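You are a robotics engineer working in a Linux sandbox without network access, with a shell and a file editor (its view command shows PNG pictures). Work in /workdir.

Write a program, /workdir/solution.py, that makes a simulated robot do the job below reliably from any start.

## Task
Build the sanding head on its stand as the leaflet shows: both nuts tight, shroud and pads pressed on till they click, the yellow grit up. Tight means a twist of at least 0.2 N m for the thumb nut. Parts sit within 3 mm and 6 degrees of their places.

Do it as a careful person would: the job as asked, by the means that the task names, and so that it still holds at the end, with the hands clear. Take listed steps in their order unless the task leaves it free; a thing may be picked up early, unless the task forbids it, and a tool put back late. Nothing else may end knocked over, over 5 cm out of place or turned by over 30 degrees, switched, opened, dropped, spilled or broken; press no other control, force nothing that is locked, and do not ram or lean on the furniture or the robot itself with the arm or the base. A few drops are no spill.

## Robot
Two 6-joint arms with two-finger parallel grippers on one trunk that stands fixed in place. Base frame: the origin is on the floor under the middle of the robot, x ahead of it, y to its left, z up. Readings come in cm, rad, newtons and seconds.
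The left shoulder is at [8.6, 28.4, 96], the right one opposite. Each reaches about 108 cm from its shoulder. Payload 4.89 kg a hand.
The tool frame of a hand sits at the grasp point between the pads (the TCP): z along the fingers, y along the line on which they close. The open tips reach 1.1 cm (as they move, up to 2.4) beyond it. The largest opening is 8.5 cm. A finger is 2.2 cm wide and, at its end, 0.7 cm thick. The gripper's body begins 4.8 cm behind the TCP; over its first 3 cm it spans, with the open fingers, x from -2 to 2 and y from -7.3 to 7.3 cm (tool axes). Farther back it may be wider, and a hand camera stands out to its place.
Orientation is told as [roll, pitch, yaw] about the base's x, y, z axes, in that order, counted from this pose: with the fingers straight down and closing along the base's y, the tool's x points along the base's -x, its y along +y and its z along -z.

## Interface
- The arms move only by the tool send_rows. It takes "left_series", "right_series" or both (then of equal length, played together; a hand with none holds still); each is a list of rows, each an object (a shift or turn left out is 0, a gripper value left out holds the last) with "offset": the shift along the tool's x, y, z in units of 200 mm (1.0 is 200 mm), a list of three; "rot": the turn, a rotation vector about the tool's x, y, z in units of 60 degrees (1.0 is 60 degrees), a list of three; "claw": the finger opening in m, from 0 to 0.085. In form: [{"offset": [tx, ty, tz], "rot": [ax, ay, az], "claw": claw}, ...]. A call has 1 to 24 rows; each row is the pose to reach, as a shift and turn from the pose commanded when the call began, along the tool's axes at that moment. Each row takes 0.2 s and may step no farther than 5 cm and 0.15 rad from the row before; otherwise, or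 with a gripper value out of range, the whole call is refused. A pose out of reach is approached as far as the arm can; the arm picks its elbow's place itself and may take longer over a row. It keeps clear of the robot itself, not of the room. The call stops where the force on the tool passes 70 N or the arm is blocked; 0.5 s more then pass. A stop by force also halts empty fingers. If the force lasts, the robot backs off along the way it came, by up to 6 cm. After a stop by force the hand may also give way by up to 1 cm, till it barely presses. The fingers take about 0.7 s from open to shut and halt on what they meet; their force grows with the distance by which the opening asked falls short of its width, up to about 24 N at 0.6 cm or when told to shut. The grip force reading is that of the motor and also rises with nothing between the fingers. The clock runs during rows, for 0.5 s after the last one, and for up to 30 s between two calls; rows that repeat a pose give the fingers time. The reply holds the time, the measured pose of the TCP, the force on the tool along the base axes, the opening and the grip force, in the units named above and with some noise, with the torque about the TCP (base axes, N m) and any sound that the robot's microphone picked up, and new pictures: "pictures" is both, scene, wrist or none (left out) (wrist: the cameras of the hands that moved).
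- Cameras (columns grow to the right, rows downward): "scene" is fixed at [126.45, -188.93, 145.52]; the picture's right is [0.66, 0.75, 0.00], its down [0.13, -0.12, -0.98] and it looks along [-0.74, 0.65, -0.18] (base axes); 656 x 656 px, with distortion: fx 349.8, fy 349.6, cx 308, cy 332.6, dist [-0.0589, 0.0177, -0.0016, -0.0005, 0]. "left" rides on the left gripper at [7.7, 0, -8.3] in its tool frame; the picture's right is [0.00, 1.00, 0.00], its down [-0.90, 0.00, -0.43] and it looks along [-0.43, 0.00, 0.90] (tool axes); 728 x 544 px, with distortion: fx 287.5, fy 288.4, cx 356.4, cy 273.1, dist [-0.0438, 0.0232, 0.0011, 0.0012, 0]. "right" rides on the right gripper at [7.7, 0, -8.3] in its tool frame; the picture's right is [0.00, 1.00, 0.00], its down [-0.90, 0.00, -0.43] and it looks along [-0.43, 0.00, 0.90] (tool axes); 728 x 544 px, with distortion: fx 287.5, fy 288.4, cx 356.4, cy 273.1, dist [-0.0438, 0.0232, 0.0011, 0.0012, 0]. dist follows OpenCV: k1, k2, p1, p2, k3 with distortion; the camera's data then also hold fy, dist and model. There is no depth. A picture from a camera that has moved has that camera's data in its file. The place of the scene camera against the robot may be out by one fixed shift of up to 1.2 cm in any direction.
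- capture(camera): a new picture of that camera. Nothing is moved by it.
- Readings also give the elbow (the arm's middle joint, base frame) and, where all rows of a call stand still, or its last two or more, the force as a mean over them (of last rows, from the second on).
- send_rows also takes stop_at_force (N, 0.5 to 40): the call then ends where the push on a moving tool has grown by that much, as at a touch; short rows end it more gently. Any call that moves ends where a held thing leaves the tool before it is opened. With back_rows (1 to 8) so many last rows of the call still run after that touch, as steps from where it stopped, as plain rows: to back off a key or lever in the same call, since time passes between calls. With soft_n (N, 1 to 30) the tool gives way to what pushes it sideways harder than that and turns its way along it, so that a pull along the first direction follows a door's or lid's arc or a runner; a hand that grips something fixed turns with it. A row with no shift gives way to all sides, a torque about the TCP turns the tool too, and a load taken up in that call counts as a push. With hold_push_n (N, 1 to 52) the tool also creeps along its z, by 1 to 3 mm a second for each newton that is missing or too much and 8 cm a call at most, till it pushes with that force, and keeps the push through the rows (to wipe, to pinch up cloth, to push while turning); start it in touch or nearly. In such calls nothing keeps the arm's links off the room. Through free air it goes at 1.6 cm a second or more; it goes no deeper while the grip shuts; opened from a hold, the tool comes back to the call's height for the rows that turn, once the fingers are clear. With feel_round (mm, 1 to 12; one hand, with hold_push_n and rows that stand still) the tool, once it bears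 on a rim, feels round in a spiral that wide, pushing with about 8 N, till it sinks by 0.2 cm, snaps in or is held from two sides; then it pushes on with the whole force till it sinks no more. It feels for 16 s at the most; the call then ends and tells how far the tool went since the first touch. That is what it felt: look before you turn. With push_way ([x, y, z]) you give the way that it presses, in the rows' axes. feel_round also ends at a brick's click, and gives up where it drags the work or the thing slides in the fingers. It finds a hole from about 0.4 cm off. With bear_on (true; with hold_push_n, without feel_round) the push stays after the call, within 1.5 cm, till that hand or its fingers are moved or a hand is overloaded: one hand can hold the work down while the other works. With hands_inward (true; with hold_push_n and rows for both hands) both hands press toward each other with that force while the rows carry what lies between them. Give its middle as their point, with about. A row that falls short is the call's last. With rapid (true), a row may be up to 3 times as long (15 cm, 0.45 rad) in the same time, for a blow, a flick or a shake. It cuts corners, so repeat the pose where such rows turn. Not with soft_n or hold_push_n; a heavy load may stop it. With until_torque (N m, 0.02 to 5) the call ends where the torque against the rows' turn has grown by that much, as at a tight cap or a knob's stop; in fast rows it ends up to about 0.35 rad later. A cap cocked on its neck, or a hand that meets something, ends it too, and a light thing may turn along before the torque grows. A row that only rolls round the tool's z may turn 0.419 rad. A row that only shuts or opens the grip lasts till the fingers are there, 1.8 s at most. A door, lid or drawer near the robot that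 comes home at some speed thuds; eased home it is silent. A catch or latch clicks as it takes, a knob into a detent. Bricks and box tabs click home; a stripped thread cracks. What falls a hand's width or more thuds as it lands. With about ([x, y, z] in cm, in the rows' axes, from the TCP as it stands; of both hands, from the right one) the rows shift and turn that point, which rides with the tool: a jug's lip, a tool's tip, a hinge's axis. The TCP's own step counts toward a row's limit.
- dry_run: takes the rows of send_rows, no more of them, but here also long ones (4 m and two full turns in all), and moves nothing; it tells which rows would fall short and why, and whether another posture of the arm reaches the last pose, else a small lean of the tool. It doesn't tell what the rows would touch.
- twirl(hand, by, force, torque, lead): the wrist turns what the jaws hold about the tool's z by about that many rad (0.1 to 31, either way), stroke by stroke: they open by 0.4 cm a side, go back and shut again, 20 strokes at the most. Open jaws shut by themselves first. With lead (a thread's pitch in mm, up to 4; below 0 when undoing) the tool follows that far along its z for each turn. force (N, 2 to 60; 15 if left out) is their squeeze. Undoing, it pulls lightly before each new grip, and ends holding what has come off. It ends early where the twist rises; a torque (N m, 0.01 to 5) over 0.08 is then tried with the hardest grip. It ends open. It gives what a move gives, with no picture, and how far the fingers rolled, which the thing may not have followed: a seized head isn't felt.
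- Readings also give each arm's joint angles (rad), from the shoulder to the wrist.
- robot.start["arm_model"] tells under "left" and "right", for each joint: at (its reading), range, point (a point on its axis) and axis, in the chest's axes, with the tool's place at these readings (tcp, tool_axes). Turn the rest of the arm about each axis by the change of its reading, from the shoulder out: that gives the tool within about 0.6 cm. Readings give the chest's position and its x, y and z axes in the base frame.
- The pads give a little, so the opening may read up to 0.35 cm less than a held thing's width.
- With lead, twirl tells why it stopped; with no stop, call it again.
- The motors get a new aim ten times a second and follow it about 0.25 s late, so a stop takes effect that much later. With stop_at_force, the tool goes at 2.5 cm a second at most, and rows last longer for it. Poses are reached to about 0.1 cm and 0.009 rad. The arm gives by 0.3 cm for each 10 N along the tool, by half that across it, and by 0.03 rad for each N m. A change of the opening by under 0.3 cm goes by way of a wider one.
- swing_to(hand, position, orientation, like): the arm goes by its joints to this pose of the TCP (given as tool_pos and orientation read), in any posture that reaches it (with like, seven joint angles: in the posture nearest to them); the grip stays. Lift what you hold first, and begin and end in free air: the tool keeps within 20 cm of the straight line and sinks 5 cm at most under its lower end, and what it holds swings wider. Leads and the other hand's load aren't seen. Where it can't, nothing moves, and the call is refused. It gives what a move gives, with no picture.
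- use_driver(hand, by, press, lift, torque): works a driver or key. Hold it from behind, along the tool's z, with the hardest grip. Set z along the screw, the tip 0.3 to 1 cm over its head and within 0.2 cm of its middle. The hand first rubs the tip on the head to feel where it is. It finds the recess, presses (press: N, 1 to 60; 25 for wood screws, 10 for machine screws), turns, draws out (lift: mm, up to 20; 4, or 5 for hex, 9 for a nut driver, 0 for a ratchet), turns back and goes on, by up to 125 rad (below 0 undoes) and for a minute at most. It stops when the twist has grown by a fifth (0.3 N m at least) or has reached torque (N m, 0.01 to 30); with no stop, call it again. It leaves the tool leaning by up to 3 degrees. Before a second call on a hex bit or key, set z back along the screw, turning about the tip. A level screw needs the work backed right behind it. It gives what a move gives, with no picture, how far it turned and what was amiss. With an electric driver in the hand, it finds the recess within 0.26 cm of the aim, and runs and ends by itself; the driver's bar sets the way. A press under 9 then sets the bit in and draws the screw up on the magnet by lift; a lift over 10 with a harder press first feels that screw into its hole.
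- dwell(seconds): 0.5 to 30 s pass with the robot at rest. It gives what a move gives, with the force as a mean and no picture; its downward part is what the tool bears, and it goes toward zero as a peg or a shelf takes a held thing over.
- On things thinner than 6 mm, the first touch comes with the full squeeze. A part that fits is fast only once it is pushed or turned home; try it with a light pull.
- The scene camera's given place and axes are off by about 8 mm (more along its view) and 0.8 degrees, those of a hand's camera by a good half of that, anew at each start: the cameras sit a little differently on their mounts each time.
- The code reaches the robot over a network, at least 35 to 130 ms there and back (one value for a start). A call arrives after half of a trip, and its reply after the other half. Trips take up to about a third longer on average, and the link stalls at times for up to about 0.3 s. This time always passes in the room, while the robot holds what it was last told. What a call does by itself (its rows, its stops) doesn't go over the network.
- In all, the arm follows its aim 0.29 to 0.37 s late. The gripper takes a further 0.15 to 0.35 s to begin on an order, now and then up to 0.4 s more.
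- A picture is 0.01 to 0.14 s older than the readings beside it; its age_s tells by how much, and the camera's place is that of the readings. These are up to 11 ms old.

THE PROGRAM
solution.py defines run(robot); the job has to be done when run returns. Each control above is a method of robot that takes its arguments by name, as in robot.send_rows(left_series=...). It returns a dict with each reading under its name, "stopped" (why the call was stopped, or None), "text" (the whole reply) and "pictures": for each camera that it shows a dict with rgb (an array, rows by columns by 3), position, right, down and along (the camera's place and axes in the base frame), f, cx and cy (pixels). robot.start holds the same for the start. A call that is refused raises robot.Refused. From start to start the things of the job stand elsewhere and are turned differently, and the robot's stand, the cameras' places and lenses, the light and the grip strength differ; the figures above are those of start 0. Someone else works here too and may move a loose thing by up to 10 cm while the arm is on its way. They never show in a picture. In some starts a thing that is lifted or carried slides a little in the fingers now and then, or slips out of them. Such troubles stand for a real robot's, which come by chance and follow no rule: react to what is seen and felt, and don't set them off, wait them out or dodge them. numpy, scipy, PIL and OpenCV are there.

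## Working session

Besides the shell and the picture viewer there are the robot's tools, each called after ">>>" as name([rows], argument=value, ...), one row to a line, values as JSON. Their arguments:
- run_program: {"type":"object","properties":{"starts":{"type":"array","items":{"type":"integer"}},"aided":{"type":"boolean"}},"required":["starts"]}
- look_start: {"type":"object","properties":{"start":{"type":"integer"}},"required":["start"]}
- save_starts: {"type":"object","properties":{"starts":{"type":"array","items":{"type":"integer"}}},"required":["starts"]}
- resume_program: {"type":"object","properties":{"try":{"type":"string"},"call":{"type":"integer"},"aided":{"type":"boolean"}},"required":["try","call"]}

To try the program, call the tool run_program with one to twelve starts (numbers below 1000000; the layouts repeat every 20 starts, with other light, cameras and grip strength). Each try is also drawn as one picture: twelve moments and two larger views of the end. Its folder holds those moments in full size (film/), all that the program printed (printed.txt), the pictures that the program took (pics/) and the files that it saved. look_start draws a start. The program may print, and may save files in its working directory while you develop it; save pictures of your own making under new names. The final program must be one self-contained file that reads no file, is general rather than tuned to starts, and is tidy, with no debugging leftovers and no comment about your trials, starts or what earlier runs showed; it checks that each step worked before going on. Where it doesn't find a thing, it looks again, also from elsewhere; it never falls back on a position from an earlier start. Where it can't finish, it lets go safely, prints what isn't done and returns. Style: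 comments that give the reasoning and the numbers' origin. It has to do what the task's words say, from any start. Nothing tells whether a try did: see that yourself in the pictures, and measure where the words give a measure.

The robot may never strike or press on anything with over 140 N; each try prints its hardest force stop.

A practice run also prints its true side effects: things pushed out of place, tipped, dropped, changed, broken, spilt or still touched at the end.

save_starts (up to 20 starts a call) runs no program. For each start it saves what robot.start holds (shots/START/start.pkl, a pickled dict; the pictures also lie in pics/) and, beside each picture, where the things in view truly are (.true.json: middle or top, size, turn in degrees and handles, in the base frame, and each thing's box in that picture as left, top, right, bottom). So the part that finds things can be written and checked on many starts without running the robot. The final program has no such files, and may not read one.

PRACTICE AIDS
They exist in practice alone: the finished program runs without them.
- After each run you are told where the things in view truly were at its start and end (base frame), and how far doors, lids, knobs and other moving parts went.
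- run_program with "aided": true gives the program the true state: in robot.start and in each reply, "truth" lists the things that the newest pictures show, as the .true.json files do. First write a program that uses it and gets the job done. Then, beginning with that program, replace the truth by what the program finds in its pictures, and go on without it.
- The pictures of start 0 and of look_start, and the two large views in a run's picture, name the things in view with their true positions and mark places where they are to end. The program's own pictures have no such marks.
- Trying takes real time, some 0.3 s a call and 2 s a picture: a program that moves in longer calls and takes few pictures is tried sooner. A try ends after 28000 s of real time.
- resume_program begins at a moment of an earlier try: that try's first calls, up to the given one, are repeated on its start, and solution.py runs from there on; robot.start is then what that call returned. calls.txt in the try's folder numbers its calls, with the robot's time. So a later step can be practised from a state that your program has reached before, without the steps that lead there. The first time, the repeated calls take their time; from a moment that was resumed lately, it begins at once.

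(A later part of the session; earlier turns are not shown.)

>>> run_program(starts=[214,215,216,217,218,219])

```text
start 214: the program ran to its end; ended at 878 s after 488 calls; force stops 0; side effects: none; picture: runs/030_start214/film.png
truly, at the start (base frame, cm): adapter plate middle [52.0, 8.8, 78.1], turned 45.0 degrees; air motor middle [47.8, 18.2, 80.6], turned -148.0 degrees; rubber buffer middle [47.7, -3.0, 76.3], turned 142.0 degrees; rubber buffer middle [63.3, -17.3, 76.3], turned 150.0 degrees; dust fan middle [88.9, -21.7, 74.6], turned -34.0 degrees; thumb nut middle [42.9, 24.2, 74.8], turned 109.0 degrees; thumb nut middle [67.8, -28.8, 74.8], turned 32.0 degrees; dust shroud middle [78.6, -12.3, 76.5], turned -94.0 degrees; backing pad middle [80.5, -26.6, 75.6], turned 44.0 degrees; abrasive pad middle [71.1, -22.3, 76.5], turned -45.0 degrees; wrist stand middle [62.6, -1.8, 77.7], turned -45.0 degrees; sanding head kit board middle [62.6, -1.8, 75.0], turned -45.0 degrees; leaflet middle [82.6, 22.2, 87.3], turned -55.0 degrees
truly, at the end (base frame, cm): adapter plate middle [62.6, -1.8, 82.1], turned -46.0 degrees; air motor middle [62.5, -1.9, 86.2], turned 134.0 degrees; rubber buffer middle [58.1, 2.9, 81.5], turned 156.0 degrees; rubber buffer middle [67.0, -6.5, 81.5], turned 154.0 degrees; dust fan middle [62.5, -1.9, 89.2], turned -17.0 degrees; thumb nut middle [67.0, -6.5, 84.2], turned 58.0 degrees; dust shroud middle [62.5, -1.9, 89.1], turned -89.0 degrees; backing pad middle [62.5, -1.9, 91.3], turned 133.0 degrees; abrasive pad middle [62.5, -1.9, 92.6], turned -47.0 degrees
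truly, parts that move: sander head turns from 0 (shut) to 70 (open) degrees: -0 at the start, -0 to -0 on the way, -0 at the end; forearm link turns from 0 (shut) to 90 (open) degrees: -0 at the start, -0 to -0 on the way, -0 at the end
done: fit the adapter plate
done: fit the rubber buffer
done: fit the rubber buffer
done: fit the air motor
nut twisted to 0.32 N m
done: fit and tighten the thumb nut
trouble: the right hand didn't arrive: stopped in row 8 (right hand): the held thing left the tool; the commanded pose is now the measured one
nut twisted to 0.31 N m
done: fit and tighten the thumb nut
done: fit the dust fan
done: fit and press the dust shroud
done: fit and press the backing pad
done: fit and press the abrasive pad

start 215: the program ran to its end; ended at 989 s after 529 calls; force stops 0; side effects: none; picture: runs/030_start215/film.png
truly, at the start (base frame, cm): adapter plate middle [52.0, 15.9, 78.1], turned 45.0 degrees; air motor middle [46.8, 28.7, 80.6], turned 175.0 degrees; rubber buffer middle [84.9, -0.7, 76.3], turned 72.0 degrees; rubber buffer middle [64.6, -10.7, 76.3], turned 19.0 degrees; dust fan middle [76.7, -22.6, 75.6], turned 140.0 degrees; thumb nut middle [77.9, 3.2, 76.0], turned -9.0 degrees; thumb nut middle [54.7, -11.6, 74.8], turned -112.0 degrees; dust shroud middle [92.5, -6.1, 76.0], turned -73.0 degrees; backing pad middle [70.6, 11.3, 75.9], turned 134.0 degrees; abrasive pad middle [71.1, -15.2, 76.5], turned -45.0 degrees; wrist stand middle [62.6, 5.3, 77.7], turned -45.0 degrees; sanding head kit board middle [62.6, 5.3, 75.0], turned -45.0 degrees; leaflet middle [82.3, 27.2, 87.3], turned -39.0 degrees
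truly, at the end (base frame, cm): adapter plate middle [62.6, 5.3, 82.1], turned -47.0 degrees; air motor middle [62.6, 5.3, 86.2], turned 133.0 degrees; rubber buffer middle [58.2, 10.0, 81.5], turned 94.0 degrees; rubber buffer middle [67.1, 0.6, 81.5], turned 39.0 degrees; thumb nut middle [67.1, 0.6, 84.2], turned 46.0 degrees; thumb nut middle [58.2, 10.0, 84.2], turned -105.0 degrees; dust shroud middle [62.6, 5.3, 89.1], turned -53.0 degrees; backing pad middle [62.6, 5.3, 91.3], turned 133.0 degrees; abrasive pad middle [62.6, 5.3, 92.6], turned -47.0 degrees
trouble: a finger met something by the dust shroud
done: fit the adapter plate
done: fit the rubber buffer
done: fit the rubber buffer
done: fit the air motor
nut twisted to 0.33 N m
done: fit and tighten the thumb nut
nut twisted to 0.30 N m
done: fit and tighten the thumb nut
done: fit the dust fan
done: fit and press the dust shroud
done: fit and press the backing pad
done: fit and press the abrasive pad

start 216: the program ran to its end; ended at 966 s after 555 calls; force stops 0; side effects: none; picture: runs/030_start216/film.png
truly, at the start (base frame, cm): adapter plate middle [59.0, 15.9, 78.1], turned 45.0 degrees; air motor middle [47.9, 29.6, 79.9], turned 78.0 degrees; rubber buffer middle [55.5, -6.7, 75.1], turned -31.0 degrees; rubber buffer middle [68.4, -6.0, 76.3], turned -96.0 degrees; dust fan middle [61.7, -10.6, 74.6], turned 12.0 degrees; thumb nut middle [57.1, -2.0, 75.2], turned -172.0 degrees; thumb nut middle [78.6, 10.7, 76.0], turned -109.0 degrees; dust shroud middle [94.9, -3.3, 76.5], turned -144.0 degrees; backing pad middle [86.8, -9.3, 75.9], turned 141.0 degrees; abrasive pad middle [78.1, -15.2, 76.5], turned -45.0 degrees; wrist stand middle [69.7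, 5.3, 77.7], turned -45.0 degrees; sanding head kit board middle [69.7, 5.3, 75.0], turned -45.0 degrees; leaflet middle [92.8, 24.7, 87.3], turned -40.0 degrees
truly, at the end (base frame, cm): adapter plate middle [69.6, 5.5, 82.1], turned -47.0 degrees; air motor middle [69.6, 5.4, 86.2], turned 133.0 degrees; rubber buffer middle [74.1, 0.8, 81.5], turned -84.0 degrees; dust fan middle [69.6, 5.5, 89.2], turned 28.0 degrees; thumb nut middle [65.1, 10.2, 84.2], turned -110.0 degrees; thumb nut middle [74.1, 0.7, 84.2], turned -34.0 degrees; dust shroud middle [69.6, 5.4, 89.1], turned -119.0 degrees; backing pad middle [69.6, 5.4, 91.3], turned 133.0 degrees; abrasive pad middle [69.6, 5.4, 92.6], turned -47.0 degrees
done: fit the adapter plate
done: fit the rubber buffer
done: fit the rubber buffer
done: fit the air motor
nut twisted to 0.25 N m
done: fit and tighten the thumb nut
nut twisted to 0.27 N m
done: fit and tighten the thumb nut
done: fit the dust fan
trouble: the dust shroud isn't where it was
done: fit and press the dust shroud
done: fit and press the backing pad
done: fit and press the abrasive pad

start 217: the program ran to its end; ended at 1115 s after 575 calls; force stops 0; side effects: none; picture: runs/030_start217/film.png
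truly, at the start (base frame, cm): adapter plate middle [55.5, 5.3, 78.1], turned 45.0 degrees; air motor middle [40.2, 21.8, 76.9], turned -149.0 degrees; rubber buffer middle [48.6, -5.0, 76.3], turned -13.0 degrees; rubber buffer middle [67.3, -31.1, 75.1], turned 176.0 degrees; dust fan middle [79.8, -5.0, 75.8], turned -70.0 degrees; thumb nut middle [43.2, -2.8, 74.8], turned -29.0 degrees; thumb nut middle [72.0, -33.8, 74.8], turned 153.0 degrees; dust shroud middle [95.4, -13.6, 76.0], turned 160.0 degrees; backing pad middle [78.7, -17.0, 75.9], turned -53.0 degrees; abrasive pad middle [74.6, -25.8, 76.5], turned -45.0 degrees; wrist stand middle [66.1, -5.3, 77.7], turned -45.0 degrees; leaflet middle [83.4, 20.2, 87.3], turned -44.0 degrees; sanding head kit board middle [66.1, -5.3, 75.0], turned -45.0 degrees
truly, at the end (base frame, cm): adapter plate middle [66.0, -5.2, 82.1], turned 134.0 degrees; air motor middle [66.1, -5.2, 86.2], turned 134.0 degrees; rubber buffer middle [61.5, -0.5, 81.5], turned -24.0 degrees; rubber buffer middle [70.4, -9.9, 81.5], turned -172.0 degrees; dust fan middle [66.0, -5.2, 89.2], turned -61.0 degrees; thumb nut middle [61.5, -0.5, 84.2], turned -112.0 degrees; dust shroud middle [66.1, -5.2, 89.1], turned 179.0 degrees; backing pad middle [66.1, -5.2, 91.3], turned -47.0 degrees; abrasive pad middle [66.1, -5.2, 92.6], turned -47.0 degrees
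truly, parts that move: sander head turns from 0 (shut) to 70 (open) degrees: -0 at the start, -0 to -0 on the way, -0 at the end; forearm link turns from 0 (shut) to 90 (open) degrees: -0 at the start, -0 to -0 on the way, -0 at the end
done: fit the adapter plate
done: fit the rubber buffer
done: fit the rubber buffer
done: fit the air motor
nut twisted to 0.32 N m
done: fit and tighten the thumb nut
nut twisted to 0.34 N m
done: fit and tighten the thumb nut
done: fit the dust fan
done: fit and press the dust shroud
done: fit and press the backing pad
done: fit and press the abrasive pad

start 218: the program ran to its end; ended at 1009 s after 520 calls; force stops 0; side effects: none; picture: runs/030_start218/film.png
truly, at the start (base frame, cm): adapter plate middle [55.5, 6.7, 78.1], turned 51.0 degrees; air motor middle [46.7, 28.9, 76.9], turned 47.0 degrees; rubber buffer middle [77.1, 13.7, 76.3], turned -133.0 degrees; rubber buffer middle [72.1, 19.9, 76.3], turned -75.0 degrees; dust fan middle [65.3, -4.6, 75.8], turned 31.0 degrees; thumb nut middle [80.7, -8.0, 76.0], turned -15.0 degrees; thumb nut middle [96.3, -17.7, 75.0], turned 43.0 degrees; dust shroud middle [93.8, -7.9, 76.5], turned 128.0 degrees; backing pad middle [87.7, -12.7, 75.9], turned -45.0 degrees; abrasive pad middle [81.7, -18.7, 76.5], turned -45.0 degrees; leaflet middle [95.4, 23.1, 87.3], turned -47.0 degrees; wrist stand middle [73.2, 1.8, 77.7], turned -45.0 degrees; sanding head kit board middle [73.2, 1.8, 75.0], turned -45.0 degrees
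truly, at the end (base frame, cm): adapter plate middle [73.2, 1.8, 82.1], turned 134.0 degrees; air motor middle [73.1, 1.8, 86.2], turned -47.0 degrees; rubber buffer middle [68.7, 6.4, 81.5], turned -135.0 degrees; rubber buffer middle [77.6, -2.9, 81.5], turned -99.0 degrees; dust fan middle [73.1, 1.9, 89.2], turned 43.0 degrees; thumb nut middle [68.7, 6.5, 84.2], turned -25.0 degrees; thumb nut middle [77.7, -2.9, 84.2], turned 90.0 degrees; dust shroud middle [73.1, 1.8, 89.1], turned 145.0 degrees; backing pad middle [73.1, 1.8, 91.3], turned -47.0 degrees; abrasive pad middle [73.1, 1.8, 92.6], turned -47.0 degrees
done: fit the adapter plate
done: fit the rubber buffer
done: fit the rubber buffer
done: fit the air motor
nut twisted to 0.33 N m
done: fit and tighten the thumb nut
nut twisted to 0.35 N m
done: fit and tighten the thumb nut
done: fit the dust fan
done: fit and press the dust shroud
done: fit and press the backing pad
done: fit and press the abrasive pad

start 219: the program ran to its end; ended at 970 s after 518 calls; force stops 0; side effects: none; picture: runs/030_start219/film.png
truly, at the start (base frame, cm): adapter plate middle [37.0, 25.6, 78.1], turned 81.0 degrees; air motor middle [55.8, 32.0, 80.6], turned -128.0 degrees; rubber buffer middle [46.0, -17.9, 76.3], turned 54.0 degrees; rubber buffer middle [32.0, -4.8, 75.1], turned -114.0 degrees; dust fan middle [31.2, -19.1, 74.6], turned 150.0 degrees; thumb nut middle [58.6, 13.2, 76.0], turned 122.0 degrees; thumb nut middle [32.0, -12.2, 74.8], turned -6.0 degrees; dust shroud middle [42.5, -26.1, 76.1], turned -2.0 degrees; backing pad middle [55.2, -23.5, 75.9], turned -16.0 degrees; abrasive pad middle [39.5, -16.0, 76.5], turned -90.0 degrees; wrist stand middle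 [48.0, 4.5, 77.7], turned -90.0 degrees; door rail middle [66.5, -37.8, 74.9], turned 0.0 degrees; door rail middle [66.5, -30.2, 74.9], turned 0.0 degrees; sanding head kit board middle [48.0, 4.5, 75.0], turned -90.0 degrees; leaflet middle [77.4, 7.5, 87.3], turned -91.0 degrees; plain stile middle [70.5, -45.4, 74.9], turned 0.0 degrees
truly, at the end (base frame, cm): adapter plate middle [47.9, 4.5, 82.1], turned 89.0 degrees; air motor middle [48.0, 4.5, 86.2], turned 88.0 degrees; rubber buffer middle [47.8, -2.0, 81.5], turned 56.0 degrees; dust fan middle [48.0, 4.4, 89.2], turned 179.0 degrees; thumb nut middle [48.1, 11.0, 84.2], turned 82.0 degrees; thumb nut middle [47.8, -2.0, 84.2], turned 72.0 degrees; dust shroud middle [48.0, 4.5, 89.1], turned 45.0 degrees; backing pad middle [48.0, 4.5, 91.3], turned 89.0 degrees; abrasive pad middle [48.0, 4.5, 92.6], turned -91.0 degrees
done: fit the adapter plate
done: fit the rubber buffer
done: fit the rubber buffer
done: fit the air motor
nut twisted to 0.33 N m
done: fit and tighten the thumb nut
trouble: the left hand didn't arrive: stopped in row 8 (left hand): the held thing left the tool; the commanded pose is now the measured one
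nut twisted to 0.32 N m
done: fit and tighten the thumb nut
done: fit the dust fan
done: fit and press the dust shroud
done: fit and press the backing pad
done: fit and press the abrasive pad
```

```bash
cd /workdir && md5sum solution.py && for s in 214 215 216 217 218 219; do d=runs/030_start$s; echo "== $s"; ls $d; ls $d/pics | grep png | tail -4; grep -ciE "click" $d/calls.txt; done; ls dev | head -80
```

```text
f453b614dda343391ed3b29047b0584c  solution.py
== 214
calls.txt
film
film.png
pics
printed.txt
solution.py
525_right.png
528_right.png
536_right.png
538_right.png
0
== 215
calls.txt
film
film.png
pics
printed.txt
solution.py
567_right.png
570_right.png
578_right.png
580_right.png
0
== 216
calls.txt
film
film.png
pics
printed.txt
solution.py
592_right.png
595_right.png
602_right.png
604_right.png
0
== 217
calls.txt
film
film.png
pics
printed.txt
solution.py
615_right.png
618_right.png
625_right.png
627_right.png
0
== 218
calls.txt
film
film.png
pics
printed.txt
solution.py
558_right.png
561_right.png
568_right.png
570_right.png
0
== 219
calls.txt
film
film.png
pics
printed.txt
solution.py
558_right.png
561_right.png
568_right.png
570_right.png
0
base.py
colstat.py
debug.py
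drift.py
ed.py
ends.py
ends2.py
exp1.py
exp2.py
exp3.py
exp4.py
exp5.py
exp6.py
exp7.py
exp8.py
fake.py
final_a.py
grid.py
handm.py
ins_stat.py
lg.sh
lib.py
meas.py
mech.py
mont.py
par.sh
src_015
src_026
survey_exp.py
t1.py
t2.py
t3.py
t4.py
t5.py
t_cal.py
t_cal2.py
t_glare.py
t_head.py
t_hold.py
t_m.py
t_m2.py
t_mc.py
t_neigh.py
t_np.py
t_one.py
t_parts.py
t_rigid.py
t_see.py
t_short.py
t_stand.py
t_survey.py
t_why.py
twists.py
```

View /workdir/runs/030_start214/film.png

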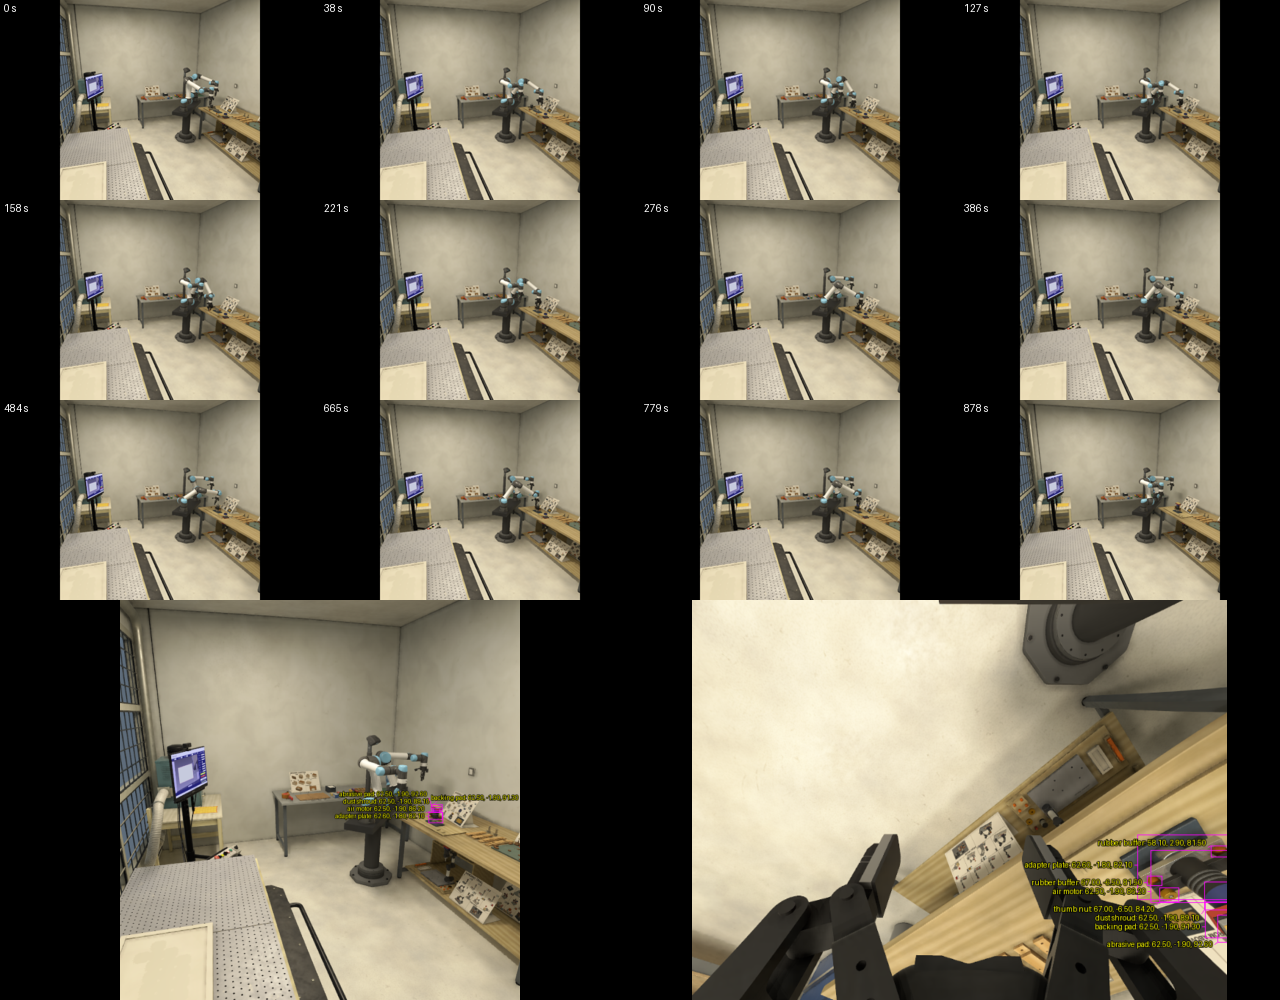

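```bash
cd /workdir && cat dev/ends.py; echo ------; cat dev/ends2.py; echo ------; sed -n 1,12p runs/030_start214/calls.txt | cut -c1-220; tail -30 runs/030_start214/calls.txt | cut -c1-220; grep -n -i "click" solution.py
```

```text
import sys, glob, json, re, cv2, numpy as np
exec(open('/workdir/dev/final_a.py').read())
stands = {0:(62.6,12.4),1:(76.7,-1.8),2:(66.1,-5.3),3:(73.2,1.8),4:(66.1,1.8),5:(66.1,15.9),6:(59,8.8),7:(62.6,-8.8),8:(62.6,-1.8),9:(73.2,1.8),10:(62.6,12.4),11:(69.7,5.3),12:(59,8.8),13:(69.7,5.3),14:(62.6,-1.8),15:(62.6,5.3),16:(69.7,5.3),17:(66.1,-5.3),18:(73.2,1.8),19:(48,4.5)}
def crop(f, centre, half, size=240):
    j = json.load(open(f[:-3] + 'json')); im = cv2.imread(f)
    l = (np.array(centre) - j['position']) @ np.c_[j['right'], j['down'], j['along']]
    c = np.array([j['cx'], j['cy']]) + j['f'] * l[:2] / l[2]; r = j['f'] * half / l[2]
    M = np.array([[size / 2 / r, 0, size / 2 - c[0] * size / 2 / r], [0, size / 2 / r, size / 2 - c[1] * size / 2 / r]])
    out = cv2.warpAffine(im, M, (size, size), flags=cv2.INTER_CUBIC)
    cv2.putText(out, f.split('start')[1][:3] + ' ' + f.split('/')[-1][:3], (3, 14), 0, 0.45, (0, 255, 0), 1)
    return out
if __name__ == '__main__':
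    tiles = []
    for run in sys.argv[1:]:
        fs = sorted(glob.glob(f'/workdir/runs/{run}/pics/*.png')); s = stands[int(run.split('start')[1]) % 20]
        tiles.append(crop(fs[-1], (*s, 86), 10.5))
    while len(tiles) % 5: tiles.append(tiles[0] * 0)
    cv2.imwrite('/workdir/pics/g.png', np.vstack([np.hstack(tiles[i:i + 5]) for i in range(0, len(tiles), 5)]))
------
exec(open('/workdir/dev/ends.py').read().split("if __name__")[0])
tiles = []
for run in sys.argv[1:]:
    fs = sorted(glob.glob(f'/workdir/runs/{run}/pics/*.png'))[-34:]; s = stands[int(run.split('start')[1]) % 20]
    scores = []
    for f in fs:
        j = json.load(open(f[:-3] + 'json')); d = np.array(j['position']) - (*s, 90)
        im = crop(f, (*s, 90), 3.5, 60).astype(float)[16:]
        scores.append(((im[..., 0] > im[..., 1] + 3) & (im[..., 0] > im[..., 2] - 2)).mean() * (np.linalg.norm(d) < 24) * (np.hypot(*d[:2]) < 8))
    good = [f for f, x in zip(fs, scores) if x > 0.7 * max(scores)]
    tiles.append(crop(good[-1], (*s, 86), 10))
while len(tiles) % 5: tiles.append(tiles[0] * 0)
cv2.imwrite('/workdir/pics/g.png', np.vstack([np.hstack(tiles[i:i + 5]) for i in range(0, len(tiles), 5)]))
------
1 4.0 s send_rows
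2 6.3 s send_rows
3 6.3 s capture
4 8.3 s send_rows
5 8.3 s capture
6 11.1 s send_rows
7 11.2 s capture
8 13.5 s send_rows
9 13.6 s capture
10 16.9 s send_rows
11 17.0 s capture
12 20.4 s send_rows
459 836.0 s capture
460 838.5 s send_rows
461 842.0 s send_rows
462 844.1 s send_rows
463 844.1 s capture
464 845.9 s send_rows
465 845.9 s capture
466 848.5 s send_rows
467 848.6 s capture
468 850.3 s send_rows
469 850.4 s capture
470 851.6 s send_rows
471 853.4 s send_rows
472 854.9 s send_rows
473 856.1 s send_rows
474 858.2 s send_rows
475 858.3 s capture
476 860.3 s send_rows
477 864.0 s send_rows
478 864.1 s capture
479 865.2 s send_rows
480 866.2 s send_rows
481 867.5 s send_rows
482 869.2 s send_rows
483 870.4 s send_rows
484 871.9 s send_rows
485 871.9 s capture
486 873.5 s send_rows
487 873.5 s capture
488 877.9 s send_rows
9:tight, and the shroud and the pads are pressed till they click. A part that has been moved or has
2124:    def clicked(self):
2129:        """Push the part home with the fingertips, harder each time, till it clicks."""
2131:        if not self.clicked():
2137:                if self.clicked():
2140:            if not self.clicked():
2141:                raise Trouble(f"the {part.shape.name} doesn't click")
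```

```bash
cd /workdir && R=$(for s in 214 215 216 217 218 219; do echo 030_start$s; done); python3 dev/ends.py $R && cp pics/g.png pics/g_end6.png && python3 dev/ends2.py $R && cp pics/g.png pics/g_mid6.png && python3 -c "
import cv2,numpy as np
a=cv2.imread('pics/g_end6.png');b=cv2.imread('pics/g_mid6.png')
row=lambda m: np.hstack([m[:240],m[240:,:240]])
cv2.imwrite('pics/g_both6.png',np.vstack([row(b),row(a)]))"; sed -n 2115,2218p solution.py
```

```text
        arm.send([start], 0, bound=True)
        for angle in np.linspace(0.03, 0.9, 30):
            arm.send([start @ spin(angle)] * 2, bound=True)
            torques.append(arm.read("wrist_torque")[2])
            highest = max(highest, np.mean(torques[-3:]))
            if highest > 1.5 * TIGHT:
                break
        return highest

    def clicked(self):
        heard = " ".join(self.sounds)
        return heard.rfind("snap") > heard.rfind("pop")

    def press(self, step):
        """Push the part home with the fingertips, harder each time, till it clicks."""
        part = self.bench.fitted[-1]
        if not self.clicked():
            opening = 5.0 if part.shape is SHROUD else 2.0  # on the shroud's rim, or near a pad's middle
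            tool, arm = self.come_over(part, part.shape.height + tip_reach(opening), opening), self.arm
            for force in (12, 20, 30):
                arm.line(moved(tool, UP * 0.4), 0.5)
                arm.line(moved(tool, -UP * 1.6), 0.08, stop_at_force=force)
                if self.clicked():
                    break
            arm.line(moved(tool, UP * 6), 1.0)
            if not self.clicked():
                raise Trouble(f"the {part.shape.name} doesn't click")
            self.inspect(step, part, 0)
        part.at[2, 3] = self.seat(step)[2, 3]

    # -- Seeing it through -------------------------------------------------------------------------

    def recover(self):
        """Get the hand free and empty, and look afresh where the trouble was."""
        arm = self.arm
        if arm.held:
            arm.rest()
        if arm.held and arm.opening < 0.3:
            self.focus = np.r_[arm.measured[:2, 3], self.bench.height]
            arm.held = None
        if arm.held:
            if not arm.grips(arm.held.width):  # the fingers have caught it again by a narrower place
                arm.held.width = arm.opening + 0.15
            self.lift()
            self.set_down(standoff(arm.held.shape) - 1.5)
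        if 0 < len(self.bench.fitted) < FIRM:
            self.find_head()
        if self.bench.missing():
            self.take_stock(self.focus)

    def persist(self, action, remedy):
        """Try an action up to ten times, unless the whole job has gone wrong too often."""
        for attempt in range(10):
            try:
                if attempt:
                    remedy()
                return action()
            # The last three are what a fit ends in when a picture has led it far astray.
            except (Trouble, self.robot.Refused, ValueError, IndexError, cv2.error) as trouble:
                print(f"trouble: {trouble}")
                self.troubles += 1
            if self.troubles > 50:
                break
        raise Stuck("it has gone wrong too often")

    def next_step(self):
        step = STEPS[self.done]
        if len(self.bench.fitted) == self.done:
            self.fit(step)
        if step.finish:
            getattr(self, step.finish)(step)
        self.done += 1
        print("done:", describe(step))

    def build(self):
        self.persist(self.survey, self.withdraw)
        with contextlib.suppress(Stuck):
            self.persist(self.draw_near, self.recover)
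        while self.done < len(STEPS):
            self.persist(self.next_step, self.recover)

    def withdraw(self):
        """Put down what is still held, and take the hands away."""
        for action in (self.set_down, self.lower) if self.planner else ():
            with contextlib.suppress(Trouble, self.robot.Refused):
                if self.arm.held:
                    action()
        with contextlib.suppress(Trouble, self.robot.Refused):
            if self.planner:
                self.go(self.arm, self.arm.home)


def describe(step):
    return f"fit {'and ' + step.finish + ' ' if step.finish else ''}the {step.shape.name}"


def run(robot):
    job = Job(robot)
    try:
        job.build()
    except Stuck as reason:
        print(f"Giving up: {reason}. Not done: {', '.join(map(describe, STEPS[job.done:]))}.")
    finally:
        job.withdraw()
```

View /workdir/pics/g_both6.png

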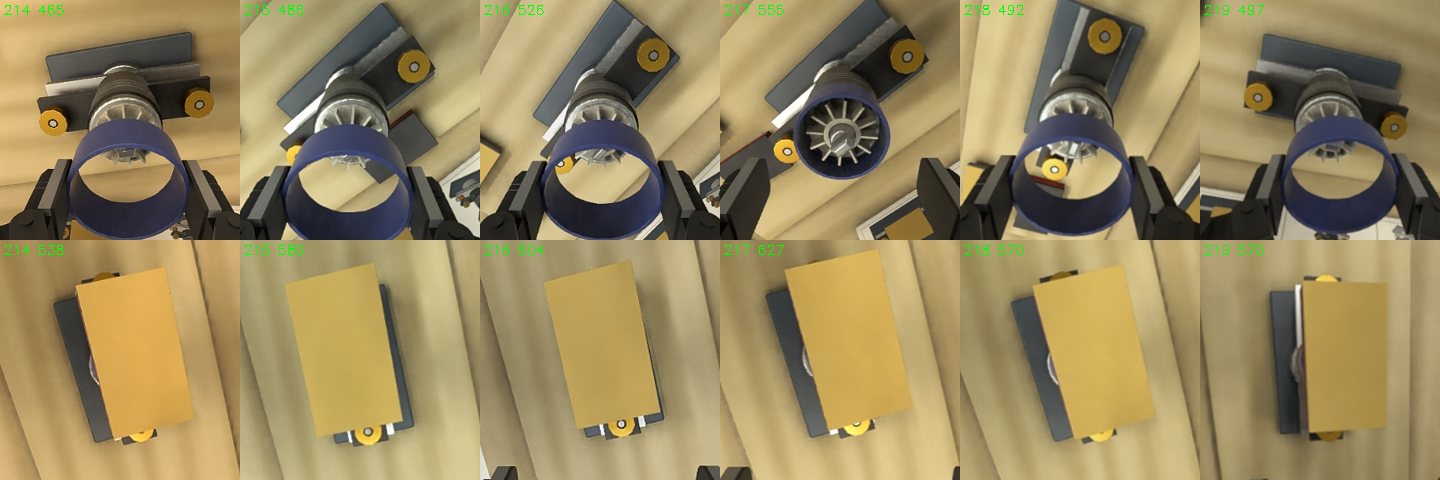

